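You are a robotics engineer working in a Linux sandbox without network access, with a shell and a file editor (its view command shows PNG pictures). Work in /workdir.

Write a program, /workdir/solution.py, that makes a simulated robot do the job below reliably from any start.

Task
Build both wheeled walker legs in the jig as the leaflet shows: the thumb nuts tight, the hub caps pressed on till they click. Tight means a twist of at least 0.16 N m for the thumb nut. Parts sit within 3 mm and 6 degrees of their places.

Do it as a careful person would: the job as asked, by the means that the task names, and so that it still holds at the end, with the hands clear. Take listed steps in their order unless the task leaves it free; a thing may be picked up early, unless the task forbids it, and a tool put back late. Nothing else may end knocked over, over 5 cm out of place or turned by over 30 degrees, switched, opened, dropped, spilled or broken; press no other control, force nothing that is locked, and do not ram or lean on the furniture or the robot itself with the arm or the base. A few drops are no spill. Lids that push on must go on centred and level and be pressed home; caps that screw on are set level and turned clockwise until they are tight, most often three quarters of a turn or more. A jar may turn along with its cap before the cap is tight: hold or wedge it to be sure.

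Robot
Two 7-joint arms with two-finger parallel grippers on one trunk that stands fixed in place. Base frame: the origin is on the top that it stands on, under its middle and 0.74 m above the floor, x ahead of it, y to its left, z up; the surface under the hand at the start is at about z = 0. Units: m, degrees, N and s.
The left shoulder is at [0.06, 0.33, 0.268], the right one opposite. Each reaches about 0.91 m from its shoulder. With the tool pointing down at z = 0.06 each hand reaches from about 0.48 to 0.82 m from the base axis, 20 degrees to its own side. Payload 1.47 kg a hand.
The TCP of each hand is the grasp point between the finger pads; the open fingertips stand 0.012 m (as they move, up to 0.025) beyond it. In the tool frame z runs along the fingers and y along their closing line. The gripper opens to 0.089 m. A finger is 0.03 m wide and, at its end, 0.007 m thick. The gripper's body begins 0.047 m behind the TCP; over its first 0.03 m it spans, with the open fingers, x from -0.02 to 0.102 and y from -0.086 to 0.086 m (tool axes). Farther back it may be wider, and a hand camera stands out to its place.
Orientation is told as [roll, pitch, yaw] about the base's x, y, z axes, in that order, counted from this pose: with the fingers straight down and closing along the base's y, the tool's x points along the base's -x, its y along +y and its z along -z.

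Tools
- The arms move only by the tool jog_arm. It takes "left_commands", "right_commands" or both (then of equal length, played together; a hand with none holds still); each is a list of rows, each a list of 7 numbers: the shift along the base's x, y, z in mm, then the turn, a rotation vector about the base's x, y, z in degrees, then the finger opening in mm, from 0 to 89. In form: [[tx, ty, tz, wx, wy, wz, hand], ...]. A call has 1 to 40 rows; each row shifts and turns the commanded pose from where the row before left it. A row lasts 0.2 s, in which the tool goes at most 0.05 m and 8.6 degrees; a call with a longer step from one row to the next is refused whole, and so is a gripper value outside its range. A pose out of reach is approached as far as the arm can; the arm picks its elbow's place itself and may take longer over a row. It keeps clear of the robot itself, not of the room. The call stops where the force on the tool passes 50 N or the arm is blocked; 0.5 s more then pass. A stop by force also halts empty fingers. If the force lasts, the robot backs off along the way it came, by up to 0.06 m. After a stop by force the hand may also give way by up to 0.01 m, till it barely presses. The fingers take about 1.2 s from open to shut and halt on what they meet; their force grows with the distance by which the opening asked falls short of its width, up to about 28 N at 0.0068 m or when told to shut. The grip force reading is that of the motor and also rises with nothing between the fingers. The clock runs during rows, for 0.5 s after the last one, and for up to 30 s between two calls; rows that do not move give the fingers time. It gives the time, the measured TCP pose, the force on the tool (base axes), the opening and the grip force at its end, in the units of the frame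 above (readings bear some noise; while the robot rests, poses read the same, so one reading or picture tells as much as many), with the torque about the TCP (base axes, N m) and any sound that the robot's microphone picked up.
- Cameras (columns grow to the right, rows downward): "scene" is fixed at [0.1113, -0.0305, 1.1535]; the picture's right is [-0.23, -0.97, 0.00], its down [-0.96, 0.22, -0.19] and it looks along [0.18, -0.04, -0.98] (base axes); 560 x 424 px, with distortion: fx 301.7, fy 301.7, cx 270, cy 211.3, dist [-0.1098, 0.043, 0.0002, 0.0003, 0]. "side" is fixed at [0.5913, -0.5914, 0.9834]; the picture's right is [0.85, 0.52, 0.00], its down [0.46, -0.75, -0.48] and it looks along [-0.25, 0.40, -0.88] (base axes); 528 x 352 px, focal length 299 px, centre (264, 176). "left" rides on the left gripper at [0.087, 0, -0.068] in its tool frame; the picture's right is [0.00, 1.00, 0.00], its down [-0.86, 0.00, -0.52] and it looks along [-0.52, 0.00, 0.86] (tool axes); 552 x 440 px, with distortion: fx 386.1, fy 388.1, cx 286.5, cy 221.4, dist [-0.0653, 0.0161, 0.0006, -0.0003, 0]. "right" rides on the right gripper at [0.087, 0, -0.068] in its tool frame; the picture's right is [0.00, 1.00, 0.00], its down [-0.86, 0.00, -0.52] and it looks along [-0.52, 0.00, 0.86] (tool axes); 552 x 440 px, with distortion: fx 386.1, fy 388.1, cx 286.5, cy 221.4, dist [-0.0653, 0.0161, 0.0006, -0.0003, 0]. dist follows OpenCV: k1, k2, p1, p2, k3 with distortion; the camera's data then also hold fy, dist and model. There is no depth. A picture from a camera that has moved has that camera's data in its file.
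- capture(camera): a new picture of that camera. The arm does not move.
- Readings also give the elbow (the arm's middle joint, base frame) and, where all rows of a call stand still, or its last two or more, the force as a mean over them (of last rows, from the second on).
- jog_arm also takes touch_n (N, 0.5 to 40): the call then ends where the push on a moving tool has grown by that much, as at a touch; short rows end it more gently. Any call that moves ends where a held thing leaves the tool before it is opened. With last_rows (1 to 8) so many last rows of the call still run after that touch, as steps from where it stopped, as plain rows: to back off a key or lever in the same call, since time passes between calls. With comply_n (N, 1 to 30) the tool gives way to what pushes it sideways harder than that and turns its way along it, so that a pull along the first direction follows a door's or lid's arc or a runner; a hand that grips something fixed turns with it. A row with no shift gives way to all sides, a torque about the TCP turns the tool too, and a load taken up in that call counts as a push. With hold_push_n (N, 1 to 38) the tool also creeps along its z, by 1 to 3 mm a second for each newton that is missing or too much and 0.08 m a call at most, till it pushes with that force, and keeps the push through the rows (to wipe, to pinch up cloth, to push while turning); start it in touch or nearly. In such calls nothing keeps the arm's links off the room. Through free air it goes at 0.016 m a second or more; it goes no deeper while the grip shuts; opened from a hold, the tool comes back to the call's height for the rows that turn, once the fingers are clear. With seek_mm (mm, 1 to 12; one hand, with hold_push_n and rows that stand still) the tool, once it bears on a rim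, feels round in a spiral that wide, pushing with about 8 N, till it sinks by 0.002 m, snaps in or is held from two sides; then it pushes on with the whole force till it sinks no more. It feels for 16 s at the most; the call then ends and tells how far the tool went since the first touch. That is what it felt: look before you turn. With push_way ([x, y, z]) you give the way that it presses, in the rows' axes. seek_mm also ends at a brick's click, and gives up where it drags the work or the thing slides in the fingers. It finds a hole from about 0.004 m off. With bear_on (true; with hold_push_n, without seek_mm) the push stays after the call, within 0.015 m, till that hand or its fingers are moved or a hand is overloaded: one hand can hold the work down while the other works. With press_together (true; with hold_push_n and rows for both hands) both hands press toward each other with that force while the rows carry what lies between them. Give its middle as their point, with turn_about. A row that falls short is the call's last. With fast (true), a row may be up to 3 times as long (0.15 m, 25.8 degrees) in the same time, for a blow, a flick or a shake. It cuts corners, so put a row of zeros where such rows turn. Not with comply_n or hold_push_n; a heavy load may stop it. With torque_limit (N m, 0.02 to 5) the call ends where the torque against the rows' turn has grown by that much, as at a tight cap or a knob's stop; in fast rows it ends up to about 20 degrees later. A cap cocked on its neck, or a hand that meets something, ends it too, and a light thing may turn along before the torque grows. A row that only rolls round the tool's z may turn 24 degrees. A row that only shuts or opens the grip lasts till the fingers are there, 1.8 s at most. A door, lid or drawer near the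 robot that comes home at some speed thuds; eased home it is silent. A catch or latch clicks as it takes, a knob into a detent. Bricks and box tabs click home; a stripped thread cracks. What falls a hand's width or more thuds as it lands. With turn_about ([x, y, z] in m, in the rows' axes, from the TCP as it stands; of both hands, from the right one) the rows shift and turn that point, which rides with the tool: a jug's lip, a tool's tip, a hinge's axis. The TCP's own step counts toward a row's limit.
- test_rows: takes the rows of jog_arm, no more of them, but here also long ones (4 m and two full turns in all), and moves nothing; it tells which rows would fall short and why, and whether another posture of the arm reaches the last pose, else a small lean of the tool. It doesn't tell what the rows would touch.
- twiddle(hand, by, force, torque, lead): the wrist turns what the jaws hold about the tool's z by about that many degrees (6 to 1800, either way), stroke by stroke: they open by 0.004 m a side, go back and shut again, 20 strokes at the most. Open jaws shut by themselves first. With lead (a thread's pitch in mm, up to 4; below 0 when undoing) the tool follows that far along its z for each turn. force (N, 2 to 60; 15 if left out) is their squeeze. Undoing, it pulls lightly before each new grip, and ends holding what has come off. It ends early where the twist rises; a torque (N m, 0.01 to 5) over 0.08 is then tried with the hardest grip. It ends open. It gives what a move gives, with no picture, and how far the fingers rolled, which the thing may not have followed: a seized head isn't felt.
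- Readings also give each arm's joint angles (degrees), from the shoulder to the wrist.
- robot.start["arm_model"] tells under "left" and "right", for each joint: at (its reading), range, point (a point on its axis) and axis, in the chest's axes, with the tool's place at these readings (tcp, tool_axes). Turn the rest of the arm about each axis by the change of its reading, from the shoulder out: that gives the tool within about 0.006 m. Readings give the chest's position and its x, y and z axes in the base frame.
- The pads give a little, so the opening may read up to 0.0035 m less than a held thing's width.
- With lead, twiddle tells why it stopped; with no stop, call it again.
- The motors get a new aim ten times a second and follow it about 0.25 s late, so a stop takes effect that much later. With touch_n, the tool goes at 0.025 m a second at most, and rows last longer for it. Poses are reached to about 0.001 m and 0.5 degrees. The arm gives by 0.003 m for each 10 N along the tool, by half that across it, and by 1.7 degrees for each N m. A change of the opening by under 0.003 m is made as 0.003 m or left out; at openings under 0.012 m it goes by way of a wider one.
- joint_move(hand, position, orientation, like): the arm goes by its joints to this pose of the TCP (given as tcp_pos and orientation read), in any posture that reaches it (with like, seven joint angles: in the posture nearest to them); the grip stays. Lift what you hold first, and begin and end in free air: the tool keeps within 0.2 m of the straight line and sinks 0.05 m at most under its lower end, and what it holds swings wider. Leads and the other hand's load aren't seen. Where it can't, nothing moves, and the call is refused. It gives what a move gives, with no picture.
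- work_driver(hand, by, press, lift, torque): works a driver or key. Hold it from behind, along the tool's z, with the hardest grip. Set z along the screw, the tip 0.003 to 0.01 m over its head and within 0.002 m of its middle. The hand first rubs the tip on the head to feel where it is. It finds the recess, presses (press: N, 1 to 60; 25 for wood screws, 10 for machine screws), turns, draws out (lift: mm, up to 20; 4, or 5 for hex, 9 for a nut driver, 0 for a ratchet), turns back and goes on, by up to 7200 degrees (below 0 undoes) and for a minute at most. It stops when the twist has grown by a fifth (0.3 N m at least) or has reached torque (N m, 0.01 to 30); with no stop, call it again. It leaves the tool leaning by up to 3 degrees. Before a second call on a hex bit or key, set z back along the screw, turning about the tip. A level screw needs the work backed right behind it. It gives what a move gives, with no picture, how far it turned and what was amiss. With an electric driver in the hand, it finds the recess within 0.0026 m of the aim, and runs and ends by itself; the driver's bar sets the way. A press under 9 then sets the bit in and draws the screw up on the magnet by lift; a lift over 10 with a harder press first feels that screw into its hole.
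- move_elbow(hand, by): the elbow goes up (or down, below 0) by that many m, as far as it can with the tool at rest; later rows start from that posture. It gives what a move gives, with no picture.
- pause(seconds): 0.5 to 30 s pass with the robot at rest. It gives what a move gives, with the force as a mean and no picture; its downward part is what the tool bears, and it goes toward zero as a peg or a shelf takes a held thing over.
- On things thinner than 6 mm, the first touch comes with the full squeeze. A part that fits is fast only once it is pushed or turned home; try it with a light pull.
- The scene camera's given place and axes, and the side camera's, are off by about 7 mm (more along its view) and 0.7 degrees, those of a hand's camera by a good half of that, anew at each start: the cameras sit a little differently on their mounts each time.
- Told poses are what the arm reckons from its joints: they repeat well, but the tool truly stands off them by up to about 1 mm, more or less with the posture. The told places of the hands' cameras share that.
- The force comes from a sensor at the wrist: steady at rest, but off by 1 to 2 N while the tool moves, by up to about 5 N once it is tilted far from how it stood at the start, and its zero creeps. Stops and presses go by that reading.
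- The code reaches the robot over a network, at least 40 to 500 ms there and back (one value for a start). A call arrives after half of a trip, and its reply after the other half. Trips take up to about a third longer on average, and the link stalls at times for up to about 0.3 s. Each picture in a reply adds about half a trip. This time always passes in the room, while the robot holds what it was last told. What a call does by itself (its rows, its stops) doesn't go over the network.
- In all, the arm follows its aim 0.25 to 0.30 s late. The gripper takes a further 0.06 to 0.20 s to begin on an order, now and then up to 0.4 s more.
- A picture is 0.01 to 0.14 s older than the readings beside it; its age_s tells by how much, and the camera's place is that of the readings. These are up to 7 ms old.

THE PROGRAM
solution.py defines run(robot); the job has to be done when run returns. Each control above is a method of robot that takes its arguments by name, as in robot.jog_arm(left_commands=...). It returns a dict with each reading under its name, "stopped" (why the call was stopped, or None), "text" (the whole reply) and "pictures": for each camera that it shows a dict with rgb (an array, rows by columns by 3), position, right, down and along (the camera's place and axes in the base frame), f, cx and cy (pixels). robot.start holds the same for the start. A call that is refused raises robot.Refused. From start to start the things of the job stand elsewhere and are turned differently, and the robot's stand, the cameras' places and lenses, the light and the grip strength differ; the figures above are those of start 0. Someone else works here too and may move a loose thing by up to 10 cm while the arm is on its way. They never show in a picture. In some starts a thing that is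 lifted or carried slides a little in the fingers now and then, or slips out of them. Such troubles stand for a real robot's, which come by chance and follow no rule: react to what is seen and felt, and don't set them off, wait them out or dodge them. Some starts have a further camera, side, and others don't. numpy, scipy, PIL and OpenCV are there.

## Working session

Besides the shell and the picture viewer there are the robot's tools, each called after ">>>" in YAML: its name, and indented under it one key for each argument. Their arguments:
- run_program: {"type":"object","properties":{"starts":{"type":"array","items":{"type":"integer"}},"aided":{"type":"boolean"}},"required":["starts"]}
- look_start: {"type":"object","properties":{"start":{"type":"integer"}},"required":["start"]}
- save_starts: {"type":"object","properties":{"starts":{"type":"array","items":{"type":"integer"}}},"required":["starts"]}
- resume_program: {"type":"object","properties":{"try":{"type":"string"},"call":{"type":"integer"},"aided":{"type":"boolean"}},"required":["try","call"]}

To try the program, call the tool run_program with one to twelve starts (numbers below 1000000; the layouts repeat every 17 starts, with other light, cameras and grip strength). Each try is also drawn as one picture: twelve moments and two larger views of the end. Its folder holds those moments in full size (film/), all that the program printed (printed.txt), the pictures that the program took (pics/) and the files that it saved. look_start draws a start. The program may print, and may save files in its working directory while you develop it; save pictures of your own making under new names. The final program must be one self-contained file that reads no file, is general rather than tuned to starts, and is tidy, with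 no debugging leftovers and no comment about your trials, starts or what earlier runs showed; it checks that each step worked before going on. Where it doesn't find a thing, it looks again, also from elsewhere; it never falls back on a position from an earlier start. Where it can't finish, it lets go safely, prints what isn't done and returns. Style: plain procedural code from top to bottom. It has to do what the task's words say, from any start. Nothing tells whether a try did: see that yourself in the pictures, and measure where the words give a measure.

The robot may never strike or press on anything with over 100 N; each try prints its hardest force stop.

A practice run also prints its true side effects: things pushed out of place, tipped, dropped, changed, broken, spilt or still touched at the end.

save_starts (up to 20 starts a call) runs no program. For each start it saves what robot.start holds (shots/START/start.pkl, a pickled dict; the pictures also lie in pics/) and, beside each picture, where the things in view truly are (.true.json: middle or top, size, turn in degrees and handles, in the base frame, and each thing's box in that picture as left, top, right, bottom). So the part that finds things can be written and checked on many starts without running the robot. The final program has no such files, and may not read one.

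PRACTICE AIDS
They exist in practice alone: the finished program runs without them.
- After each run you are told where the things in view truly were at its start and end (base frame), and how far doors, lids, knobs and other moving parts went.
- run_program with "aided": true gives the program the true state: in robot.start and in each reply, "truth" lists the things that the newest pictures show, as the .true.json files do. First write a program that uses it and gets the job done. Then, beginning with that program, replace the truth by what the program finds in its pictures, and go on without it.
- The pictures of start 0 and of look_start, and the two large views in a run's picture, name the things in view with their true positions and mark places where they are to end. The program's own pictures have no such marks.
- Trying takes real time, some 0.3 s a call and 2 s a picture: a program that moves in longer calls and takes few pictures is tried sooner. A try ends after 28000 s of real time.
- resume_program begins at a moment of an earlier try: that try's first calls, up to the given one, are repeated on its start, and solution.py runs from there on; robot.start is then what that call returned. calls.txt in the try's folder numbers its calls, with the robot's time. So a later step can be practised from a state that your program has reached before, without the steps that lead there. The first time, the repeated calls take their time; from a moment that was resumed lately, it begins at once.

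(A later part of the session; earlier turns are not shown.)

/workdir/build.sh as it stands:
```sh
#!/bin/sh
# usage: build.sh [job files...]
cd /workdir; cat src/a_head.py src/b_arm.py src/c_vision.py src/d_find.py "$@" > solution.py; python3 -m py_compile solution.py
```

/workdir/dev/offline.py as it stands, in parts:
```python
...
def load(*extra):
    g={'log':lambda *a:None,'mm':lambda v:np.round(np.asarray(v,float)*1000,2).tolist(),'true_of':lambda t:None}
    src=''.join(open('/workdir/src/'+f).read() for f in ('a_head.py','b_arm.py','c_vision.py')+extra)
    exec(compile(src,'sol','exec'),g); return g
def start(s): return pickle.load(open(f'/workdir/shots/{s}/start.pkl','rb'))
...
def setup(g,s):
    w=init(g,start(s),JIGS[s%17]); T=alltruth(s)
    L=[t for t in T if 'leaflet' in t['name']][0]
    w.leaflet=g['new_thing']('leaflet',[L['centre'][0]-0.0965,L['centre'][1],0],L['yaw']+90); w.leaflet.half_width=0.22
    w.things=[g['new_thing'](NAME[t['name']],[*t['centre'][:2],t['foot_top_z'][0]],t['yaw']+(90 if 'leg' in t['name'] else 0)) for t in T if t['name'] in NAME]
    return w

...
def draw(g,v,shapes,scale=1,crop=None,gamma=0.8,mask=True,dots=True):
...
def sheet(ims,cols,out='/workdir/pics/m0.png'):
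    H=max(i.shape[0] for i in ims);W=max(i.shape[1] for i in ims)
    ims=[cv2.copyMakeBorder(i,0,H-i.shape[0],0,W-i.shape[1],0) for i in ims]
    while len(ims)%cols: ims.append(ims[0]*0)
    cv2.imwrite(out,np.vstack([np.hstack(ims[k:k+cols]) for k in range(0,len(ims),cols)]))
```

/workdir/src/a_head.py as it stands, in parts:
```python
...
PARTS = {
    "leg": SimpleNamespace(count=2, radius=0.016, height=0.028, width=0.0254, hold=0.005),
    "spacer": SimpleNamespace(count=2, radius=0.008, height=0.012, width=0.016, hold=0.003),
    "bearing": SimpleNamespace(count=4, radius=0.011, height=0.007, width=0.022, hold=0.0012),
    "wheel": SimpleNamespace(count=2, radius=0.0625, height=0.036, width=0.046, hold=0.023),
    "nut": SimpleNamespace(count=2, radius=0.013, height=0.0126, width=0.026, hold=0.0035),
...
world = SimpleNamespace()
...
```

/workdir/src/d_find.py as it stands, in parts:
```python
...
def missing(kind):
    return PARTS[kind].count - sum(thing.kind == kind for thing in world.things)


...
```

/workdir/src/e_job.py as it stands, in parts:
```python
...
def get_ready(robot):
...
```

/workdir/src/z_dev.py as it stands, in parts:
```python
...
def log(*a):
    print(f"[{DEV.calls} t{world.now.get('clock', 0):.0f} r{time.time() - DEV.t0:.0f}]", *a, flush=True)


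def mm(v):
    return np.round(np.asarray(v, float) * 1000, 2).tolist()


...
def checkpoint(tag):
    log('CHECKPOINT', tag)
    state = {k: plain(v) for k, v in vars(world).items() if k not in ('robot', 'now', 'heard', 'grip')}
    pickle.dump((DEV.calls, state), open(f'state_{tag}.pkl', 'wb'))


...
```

View /workdir/runs/011_start1/film.png

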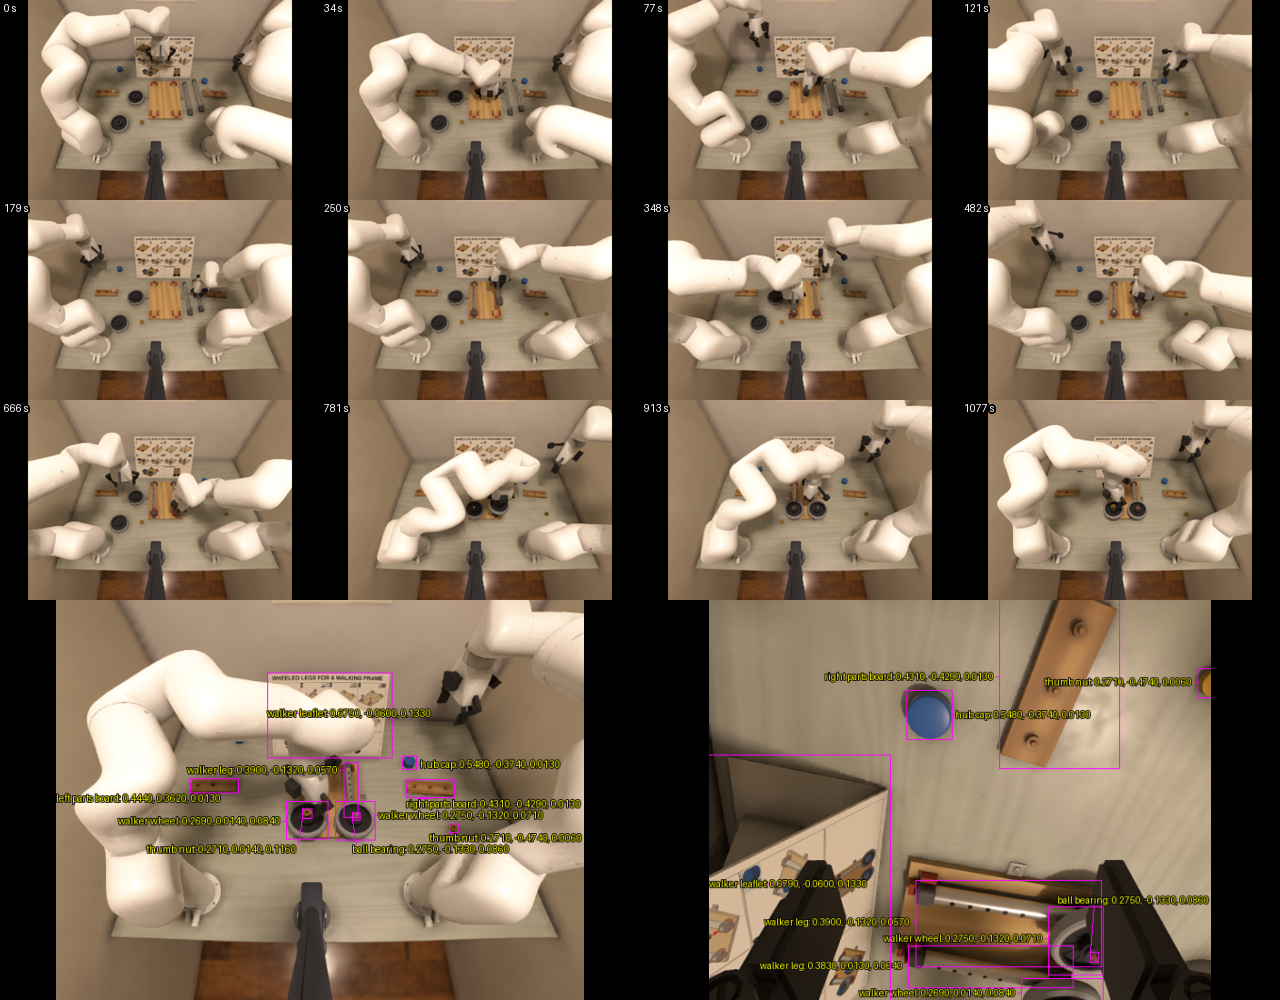

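```bash
cd /workdir
ls runs/011_start1/pics | wc -l; ls runs/011_start1/view* | wc -l
cat > src/x_exp.py <<'E'
def run(robot):
    log_t0 = time.time(); print('wall start', time.strftime('%H:%M:%S'))
    world.now = robot.start
    get_ready(robot)
    log('mounts', {h: (mm(m[:3]), np.degrees(m[3:])) for h, m in world.mount.items()}, 'jig', mm(world.jig.p), world.jig.yaw, 'leaflet', mm(world.leaflet.p), world.leaflet.half_width, {k: missing(k) for k in PARTS if missing(k)})
    checkpoint('0')
    print('wall end', time.strftime('%H:%M:%S'), 'cpu', time.process_time())
E
./build.sh src/e_job.py src/z_dev.py src/x_exp.py
```

```text
96
47
```

>>> run_program:
  starts: [0,5,10,13]
  aided: true

```text
start 0: the program ran to its end; ended at 121 s after 71 calls; force stops 0; side effects: none; picture: runs/012_start0/film.png
truly, at the start (base frame, m): walker leg middle [0.387, -0.331, 0.045], turned -98.0 degrees; spacer middle [0.441, 0.179, 0.026], turned -95.0 degrees; ball bearing middle [0.445, 0.237, 0.024], turned -95.0 degrees; walker wheel middle [0.127, 0.144, 0.018], turned 109.0 degrees; walker leg middle [0.31, -0.399, 0.045], turned -90.0 degrees; spacer middle [0.585, -0.464, 0.026], turned -120.0 degrees; ball bearing middle [0.556, -0.514, 0.024], turned -120.0 degrees; walker wheel middle [0.412, 0.06, 0.018], turned -83.0 degrees; ball bearing middle [0.527, -0.565, 0.024], turned -120.0 degrees; thumb nut middle [0.348, 0.183, 0.006], turned 147.0 degrees; hub cap middle [0.539, 0.198, 0.013], turned 164.0 degrees; thumb nut middle [0.268, -0.575, 0.006], turned 3.0 degrees; hub cap middle [0.276, -0.489, 0.013], turned -62.0 degrees; walker leaflet middle [0.679, -0.16, 0.133], turned -90.0 degrees; left parts board middle [0.445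, 0.237, 0.013], turned -95.0 degrees; right parts board middle [0.556, -0.514, 0.013], turned -120.0 degrees
truly, at the end (base frame, m): walker leg middle [0.387, -0.331, 0.045], turned -98.0 degrees; spacer middle [0.441, 0.179, 0.026], turned -95.0 degrees; ball bearing middle [0.445, 0.237, 0.024], turned -95.0 degrees; walker wheel middle [0.127, 0.144, 0.018], turned 109.0 degrees; ball bearing middle [0.45, 0.295, 0.024], turned -95.0 degrees; walker leg middle [0.31, -0.399, 0.045], turned -90.0 degrees; ball bearing middle [0.556, -0.514, 0.024], turned -120.0 degrees; walker wheel middle [0.412, 0.06, 0.018], turned -83.0 degrees; ball bearing middle [0.527, -0.565, 0.024], turned -120.0 degrees; thumb nut middle [0.348, 0.183, 0.006], turned 147.0 degrees; hub cap middle [0.539, 0.198, 0.013], turned 164.0 degrees; thumb nut middle [0.268, -0.575, 0.006], turned 3.0 degrees; hub cap middle [0.276, -0.489, 0.013], turned -62.0 degrees; left parts board middle [0.445, 0.237, 0.013], turned -95.0 degrees; walker leaflet middle [0.679, -0.16, 0.133], turned -90.0 degrees
wall start 22:42:16
[71 t121 r269] mounts {'left': ([0.68, -0.79, 0.93], array([-0.0039, -0.0505, -0.2828])), 'right': ([-2.32, -0.03, 1.72], array([-0.0607, -0.3118,  0.5096]))} jig [389.79, -160.21, 0.0] -0.3101286445046761 leaflet [585.12, -67.01, 0.0] 0.222 {}
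[71 t121 r269] CHECKPOINT 0
wall end 22:46:45 cpu 13.286296277

start 5: the program ran to its end; ended at 117 s after 73 calls; force stops 0; side effects: none; picture: runs/012_start5/film.png
truly, at the start (base frame, m): walker leg middle [0.495, -0.435, 0.045], turned -162.0 degrees; spacer middle [0.54, 0.347, 0.026], turned -54.0 degrees; ball bearing middle [0.506, 0.394, 0.024], turned -54.0 degrees; walker wheel middle [0.227, 0.452, 0.018], turned 116.0 degrees; ball bearing middle [0.472, 0.44, 0.024], turned -54.0 degrees; walker leg middle [0.241, -0.18, 0.045], turned -122.0 degrees; spacer middle [0.314, -0.368, 0.026], turned -90.0 degrees; ball bearing middle [0.314, -0.426, 0.024], turned -90.0 degrees; walker wheel middle [0.057, 0.174, 0.018], turned -169.0 degrees; ball bearing middle [0.313, -0.484, 0.024], turned -90.0 degrees; thumb nut middle [0.171, -0.032, 0.006], turned 163.0 degrees; hub cap middle [0.372, 0.176, 0.013], turned 149.0 degrees; thumb nut middle [0.236, -0.3, 0.006], turned 151.0 degrees; hub cap middle [0.214, -0.376, 0.013], turned -78.0 degrees; walker leaflet middle [0.615, -0.01, 0.133], turned -92.0 degrees; right parts board middle [0.314, -0.426, 0.013], turned -90.0 degrees
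truly, at the end (base frame, m): walker leg middle [0.495, -0.435, 0.045], turned -162.0 degrees; spacer middle [0.54, 0.347, 0.026], turned -54.0 degrees; ball bearing middle [0.506, 0.394, 0.024], turned -54.0 degrees; walker wheel middle [0.227, 0.452, 0.018], turned 116.0 degrees; ball bearing middle [0.472, 0.44, 0.024], turned -54.0 degrees; walker leg middle [0.241, -0.18, 0.045], turned -122.0 degrees; spacer middle [0.314, -0.368, 0.026], turned -90.0 degrees; ball bearing middle [0.314, -0.426, 0.024], turned -90.0 degrees; walker wheel middle [0.057, 0.174, 0.018], turned -169.0 degrees; ball bearing middle [0.313, -0.484, 0.024], turned -90.0 degrees; thumb nut middle [0.171, -0.032, 0.006], turned 163.0 degrees; hub cap middle [0.372, 0.176, 0.013], turned 149.0 degrees; thumb nut middle [0.236, -0.3, 0.006], turned 151.0 degrees; hub cap middle [0.214, -0.376, 0.013], turned -78.0 degrees; left parts board middle [0.506, 0.394, 0.013], turned -54.0 degrees; right parts board middle [0.314, -0.426, 0.013], turned -90.0 degrees
wall start 22:42:15
[73 t116 r268] mounts {'left': ([0.98, 2.73, 0.81], array([0.2318, 0.2232, 0.1066])), 'right': ([1.67, 1.7, 1.02], array([-0.2291,  0.1893,  0.071 ]))} jig [339.72, -10.14, 0.0] 0.2723043469378242 leaflet [509.72, -9.34, 0.0] 0.3 {}
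[73 t116 r268] CHECKPOINT 0
wall end 22:46:43 cpu 14.469933424

start 10: the program ran to its end; ended at 154 s after 91 calls; force stops 0; side effects: none; picture: runs/012_start10/film.png
truly, at the start (base frame, m): walker leg middle [0.23, -0.085, 0.045], turned -90.0 degrees; spacer middle [0.316, 0.355, 0.026], turned -89.0 degrees; ball bearing middle [0.315, 0.413, 0.024], turned -89.0 degrees; walker wheel middle [0.454, 0.465, 0.018], turned 104.0 degrees; ball bearing middle [0.315, 0.471, 0.024], turned -89.0 degrees; walker leg middle [0.229, -0.146, 0.045], turned -92.0 degrees; spacer middle [0.261, -0.272, 0.026], turned -119.0 degrees; ball bearing middle [0.233, -0.322, 0.024], turned -119.0 degrees; walker wheel middle [0.121, 0.452, 0.018], turned -180.0 degrees; ball bearing middle [0.205, -0.373, 0.024], turned -119.0 degrees; thumb nut middle [0.267, 0.274, 0.006], turned 43.0 degrees; hub cap middle [-0.002, 0.232, 0.013], turned -74.0 degrees; thumb nut middle [0.347, -0.037, 0.006], turned -135.0 degrees; hub cap middle [0.049, -0.124, 0.013], turned -112.0 degrees; walker leaflet middle [0.508, 0.08, 0.133], turned -87.0 degrees; right parts board middle [0.233, -0.322, 0.013], turned -119.0 degrees
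truly, at the end (base frame, m): walker leg middle [0.23, -0.085, 0.045], turned -90.0 degrees; spacer middle [0.316, 0.355, 0.026], turned -89.0 degrees; walker wheel middle [0.454, 0.465, 0.018], turned 104.0 degrees; walker leg middle [0.229, -0.146, 0.045], turned -92.0 degrees; spacer middle [0.261, -0.272, 0.026], turned -119.0 degrees; ball bearing middle [0.233, -0.322, 0.024], turned -119.0 degrees; walker wheel middle [0.121, 0.452, 0.018], turned -180.0 degrees; ball bearing middle [0.205, -0.373, 0.024], turned -119.0 degrees; thumb nut middle [0.267, 0.274, 0.006], turned 43.0 degrees; hub cap middle [-0.002, 0.232, 0.013], turned -74.0 degrees; thumb nut middle [0.347, -0.037, 0.006], turned -135.0 degrees; hub cap middle [0.049, -0.124, 0.013], turned -112.0 degrees; walker leaflet middle [0.508, 0.08, 0.133], turned -87.0 degrees; right parts board middle [0.233, -0.322, 0.013], turned -119.0 degrees
wall start 22:42:15
[85 t141 r327] OFF right [154. -78. -30.  85. -75. 150. -86.] [ 124.2  -54.   -52.8   89.4  -48.3  119.7 -102.9] None
[91 t153 r358] mounts {'left': ([-0.56, 0.63, -0.3], array([-0.0758, -0.2721,  0.4268])), 'right': ([-0.1, -0.49, 1.74], array([-0.4274, -0.2357, -0.4007]))} jig [239.37, 89.41, 0.0] 0.33094834585654714 leaflet [409.37, 90.39, 0.0] 0.3 {}
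[91 t153 r358] CHECKPOINT 0
wall end 22:48:13 cpu 17.568479794

start 13: the program ran to its end; ended at 158 s after 84 calls; force stops 0; side effects: none; picture: runs/012_start13/film.png
truly, at the start (base frame, m): walker leg middle [0.342, -0.238, 0.045], turned -96.0 degrees; spacer middle [0.355, 0.182, 0.026], turned -100.0 degrees; ball bearing middle [0.364, 0.239, 0.024], turned -100.0 degrees; walker wheel middle [0.196, 0.369, 0.018], turned -168.0 degrees; ball bearing middle [0.374, 0.296, 0.024], turned -100.0 degrees; walker leg middle [0.33, -0.3, 0.045], turned -90.0 degrees; spacer middle [0.476, -0.382, 0.026], turned -129.0 degrees; ball bearing middle [0.44, -0.427, 0.024], turned -129.0 degrees; walker wheel middle [0.529, 0.407, 0.018], turned -143.0 degrees; ball bearing middle [0.403, -0.473, 0.024], turned -129.0 degrees; thumb nut middle [0.087, 0.221, 0.006], turned -174.0 degrees; hub cap middle [0.527, 0.243, 0.013], turned 172.0 degrees; thumb nut middle [0.244, -0.416, 0.006], turned -159.0 degrees; hub cap middle [0.321, -0.539, 0.013], turned -173.0 degrees; walker leaflet middle [0.618, -0.054, 0.133], turned -93.0 degrees; right parts board middle [0.44, -0.427, 0.013], turned -129.0 degrees
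truly, at the end (base frame, m): walker leg middle [0.342, -0.238, 0.045], turned -96.0 degrees; spacer middle [0.355, 0.182, 0.026], turned -100.0 degrees; ball bearing middle [0.364, 0.239, 0.024], turned -100.0 degrees; walker wheel middle [0.196, 0.369, 0.018], turned -168.0 degrees; ball bearing middle [0.374, 0.296, 0.024], turned -100.0 degrees; walker leg middle [0.33, -0.3, 0.045], turned -90.0 degrees; spacer middle [0.476, -0.382, 0.026], turned -129.0 degrees; ball bearing middle [0.44, -0.427, 0.024], turned -129.0 degrees; walker wheel middle [0.529, 0.407, 0.018], turned -143.0 degrees; ball bearing middle [0.403, -0.473, 0.024], turned -129.0 degrees; thumb nut middle [0.087, 0.221, 0.006], turned -174.0 degrees; hub cap middle [0.527, 0.243, 0.013], turned 172.0 degrees; thumb nut middle [0.244, -0.416, 0.006], turned -159.0 degrees; hub cap middle [0.321, -0.539, 0.013], turned -173.0 degrees; right parts board middle [0.44, -0.427, 0.013], turned -129.0 degrees; left parts board middle [0.364, 0.239, 0.013], turned -100.0 degrees
wall start 22:42:15
[84 t157 r349] mounts {'left': ([-1.91, -1.09, 9.51], array([-0.3363,  0.001 , -0.5741])), 'right': ([2.21, -3.9, -8.37], array([-0.21  ,  0.8749, -0.4853]))} jig [340.29, -59.26, 0.0] 0.6523311284372791 leaflet [510.28, -57.32, 0.0] 0.3 {}
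[84 t157 r349] CHECKPOINT 0
wall end 22:48:04 cpu 16.751281806
```

```bash
cd /workdir; for d in runs/01[2-5]_*; do echo $d; cut -c1-400 $d/printed.txt; done
```

```text
runs/012_start0
wall start 22:42:16
[71 t121 r269] mounts {'left': ([0.68, -0.79, 0.93], array([-0.0039, -0.0505, -0.2828])), 'right': ([-2.32, -0.03, 1.72], array([-0.0607, -0.3118,  0.5096]))} jig [389.79, -160.21, 0.0] -0.3101286445046761 leaflet [585.12, -67.01, 0.0] 0.222 {}
[71 t121 r269] CHECKPOINT 0
wall end 22:46:45 cpu 13.286296277
runs/012_start10
wall start 22:42:15
[85 t141 r327] OFF right [154. -78. -30.  85. -75. 150. -86.] [ 124.2  -54.   -52.8   89.4  -48.3  119.7 -102.9] None
[91 t153 r358] mounts {'left': ([-0.56, 0.63, -0.3], array([-0.0758, -0.2721,  0.4268])), 'right': ([-0.1, -0.49, 1.74], array([-0.4274, -0.2357, -0.4007]))} jig [239.37, 89.41, 0.0] 0.33094834585654714 leaflet [409.37, 90.39, 0.0] 0.3 {}
[91 t153 r358] CHECKPOINT 0
wall end 22:48:13 cpu 17.568479794
runs/012_start13
wall start 22:42:15
[84 t157 r349] mounts {'left': ([-1.91, -1.09, 9.51], array([-0.3363,  0.001 , -0.5741])), 'right': ([2.21, -3.9, -8.37], array([-0.21  ,  0.8749, -0.4853]))} jig [340.29, -59.26, 0.0] 0.6523311284372791 leaflet [510.28, -57.32, 0.0] 0.3 {}
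[84 t157 r349] CHECKPOINT 0
wall end 22:48:04 cpu 16.751281806
runs/012_start5
wall start 22:42:15
[73 t116 r268] mounts {'left': ([0.98, 2.73, 0.81], array([0.2318, 0.2232, 0.1066])), 'right': ([1.67, 1.7, 1.02], array([-0.2291,  0.1893,  0.071 ]))} jig [339.72, -10.14, 0.0] 0.2723043469378242 leaflet [509.72, -9.34, 0.0] 0.3 {}
[73 t116 r268] CHECKPOINT 0
wall end 22:46:43 cpu 14.469933424
```

```bash
cd /workdir
cd dev; cat > t21.py <<'E'
from offline import *
g=load('d_find.py')
ims=[]
for s in range(17):
    w=setup(g,s); st=start(s)
    L=w.leaflet; print(s,'rel',(L.p-w.jig.p)[:2],round(L.yaw,1),list(st['pictures']))
    v=g['make_view'](st['pictures']['scene'],'scene'); v.raw=st['pictures']['scene']['rgb']; v.n=s
    c=g['project'](v,g['on_thing'](L,(0.09,0,0.13)))
    ims.append(draw(g,v,[g['on_thing'](L,g['LOOKS']['leaflet'][0][0])],1.4,(c,105)))
sheet(ims,6)
print(start(0)['arm_model']['left'])
E
python3 t21.py
```

```text
0 rel [0.194 0.   ] 0.0 ['scene', 'right', 'left', 'side']
1 rel [0.194 0.   ] 0.0 ['scene', 'right', 'left', 'side']
2 rel [ 0.186 -0.081] 1.0 ['scene', 'right', 'left', 'side']
3 rel [0.172 0.012] 2.0 ['scene', 'right', 'left', 'side']
4 rel [0.193 0.   ] 0.0 ['scene', 'right', 'left', 'side']
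5 rel [0.179 0.   ] -2.0 ['scene', 'right', 'left', 'side']
6 rel [ 0.193 -0.005] -1.0 ['scene', 'right', 'left', 'side']
7 rel [0.178 0.045] -3.0 ['scene', 'right', 'left']
8 rel [ 0.193 -0.018] 1.0 ['scene', 'right', 'left', 'side']
9 rel [0.19  0.042] -2.0 ['scene', 'right', 'left', 'side']
10 rel [ 0.172 -0.01 ] 3.0 ['scene', 'right', 'left', 'side']
11 rel [ 0.188 -0.056] -2.0 ['scene', 'right', 'left', 'side']
12 rel [0.181 0.016] 2.0 ['scene', 'right', 'left', 'side']
13 rel [0.182 0.006] -3.0 ['scene', 'right', 'left', 'side']
14 rel [ 0.182 -0.057] -2.0 ['scene', 'right', 'left', 'side']
15 rel [0.194 0.   ] 0.0 ['scene', 'right', 'left', 'side']
16 rel [0.175 0.027] 4.0 ['scene', 'right', 'left', 'side']
{'at': [37.26, 3.78, 11.71, 104.22, -0.8, 72.04, -130.8], 'range': [[-175.0, 175.0], [-116.0, 118.0], [-175.0, 175.0], [-3.0, 181.0], [-175.0, 175.0], [-95.0, 178.0], [-175.0, 175.0]], 'point': [[0.06, 0.33, 0.0], [0.06, 0.33, 0.0], [0.0754, 0.3183, 0.2924], [0.1098, 0.2788, 0.289], [0.3392, 0.0148, 0.2574], [0.3392, 0.0148, 0.2574], [0.3889, -0.0428, 0.1604]], 'axis': [[0.0, 0.0, -1.0], [0.6054, 0.7959, 0.0], [-0.0525, 0.0399, -0.9978], [0.754, 0.6568, -0.0134], [-0.6218, 0.7202, 0.3077], [0.7569, 0.6536, -0.0001], [-0.0003, 0.0006, 1.0]], 'slides': [False, False, False, False, False, False, False], 'tcp': [0.3889, -0.0429, 0.0106], 'tool_axes': [[-1.0, -0.0002, -0.0003], [-0.0002, 1.0, -0.0006], [0.0003, -0.0006, -1.0]]}
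```

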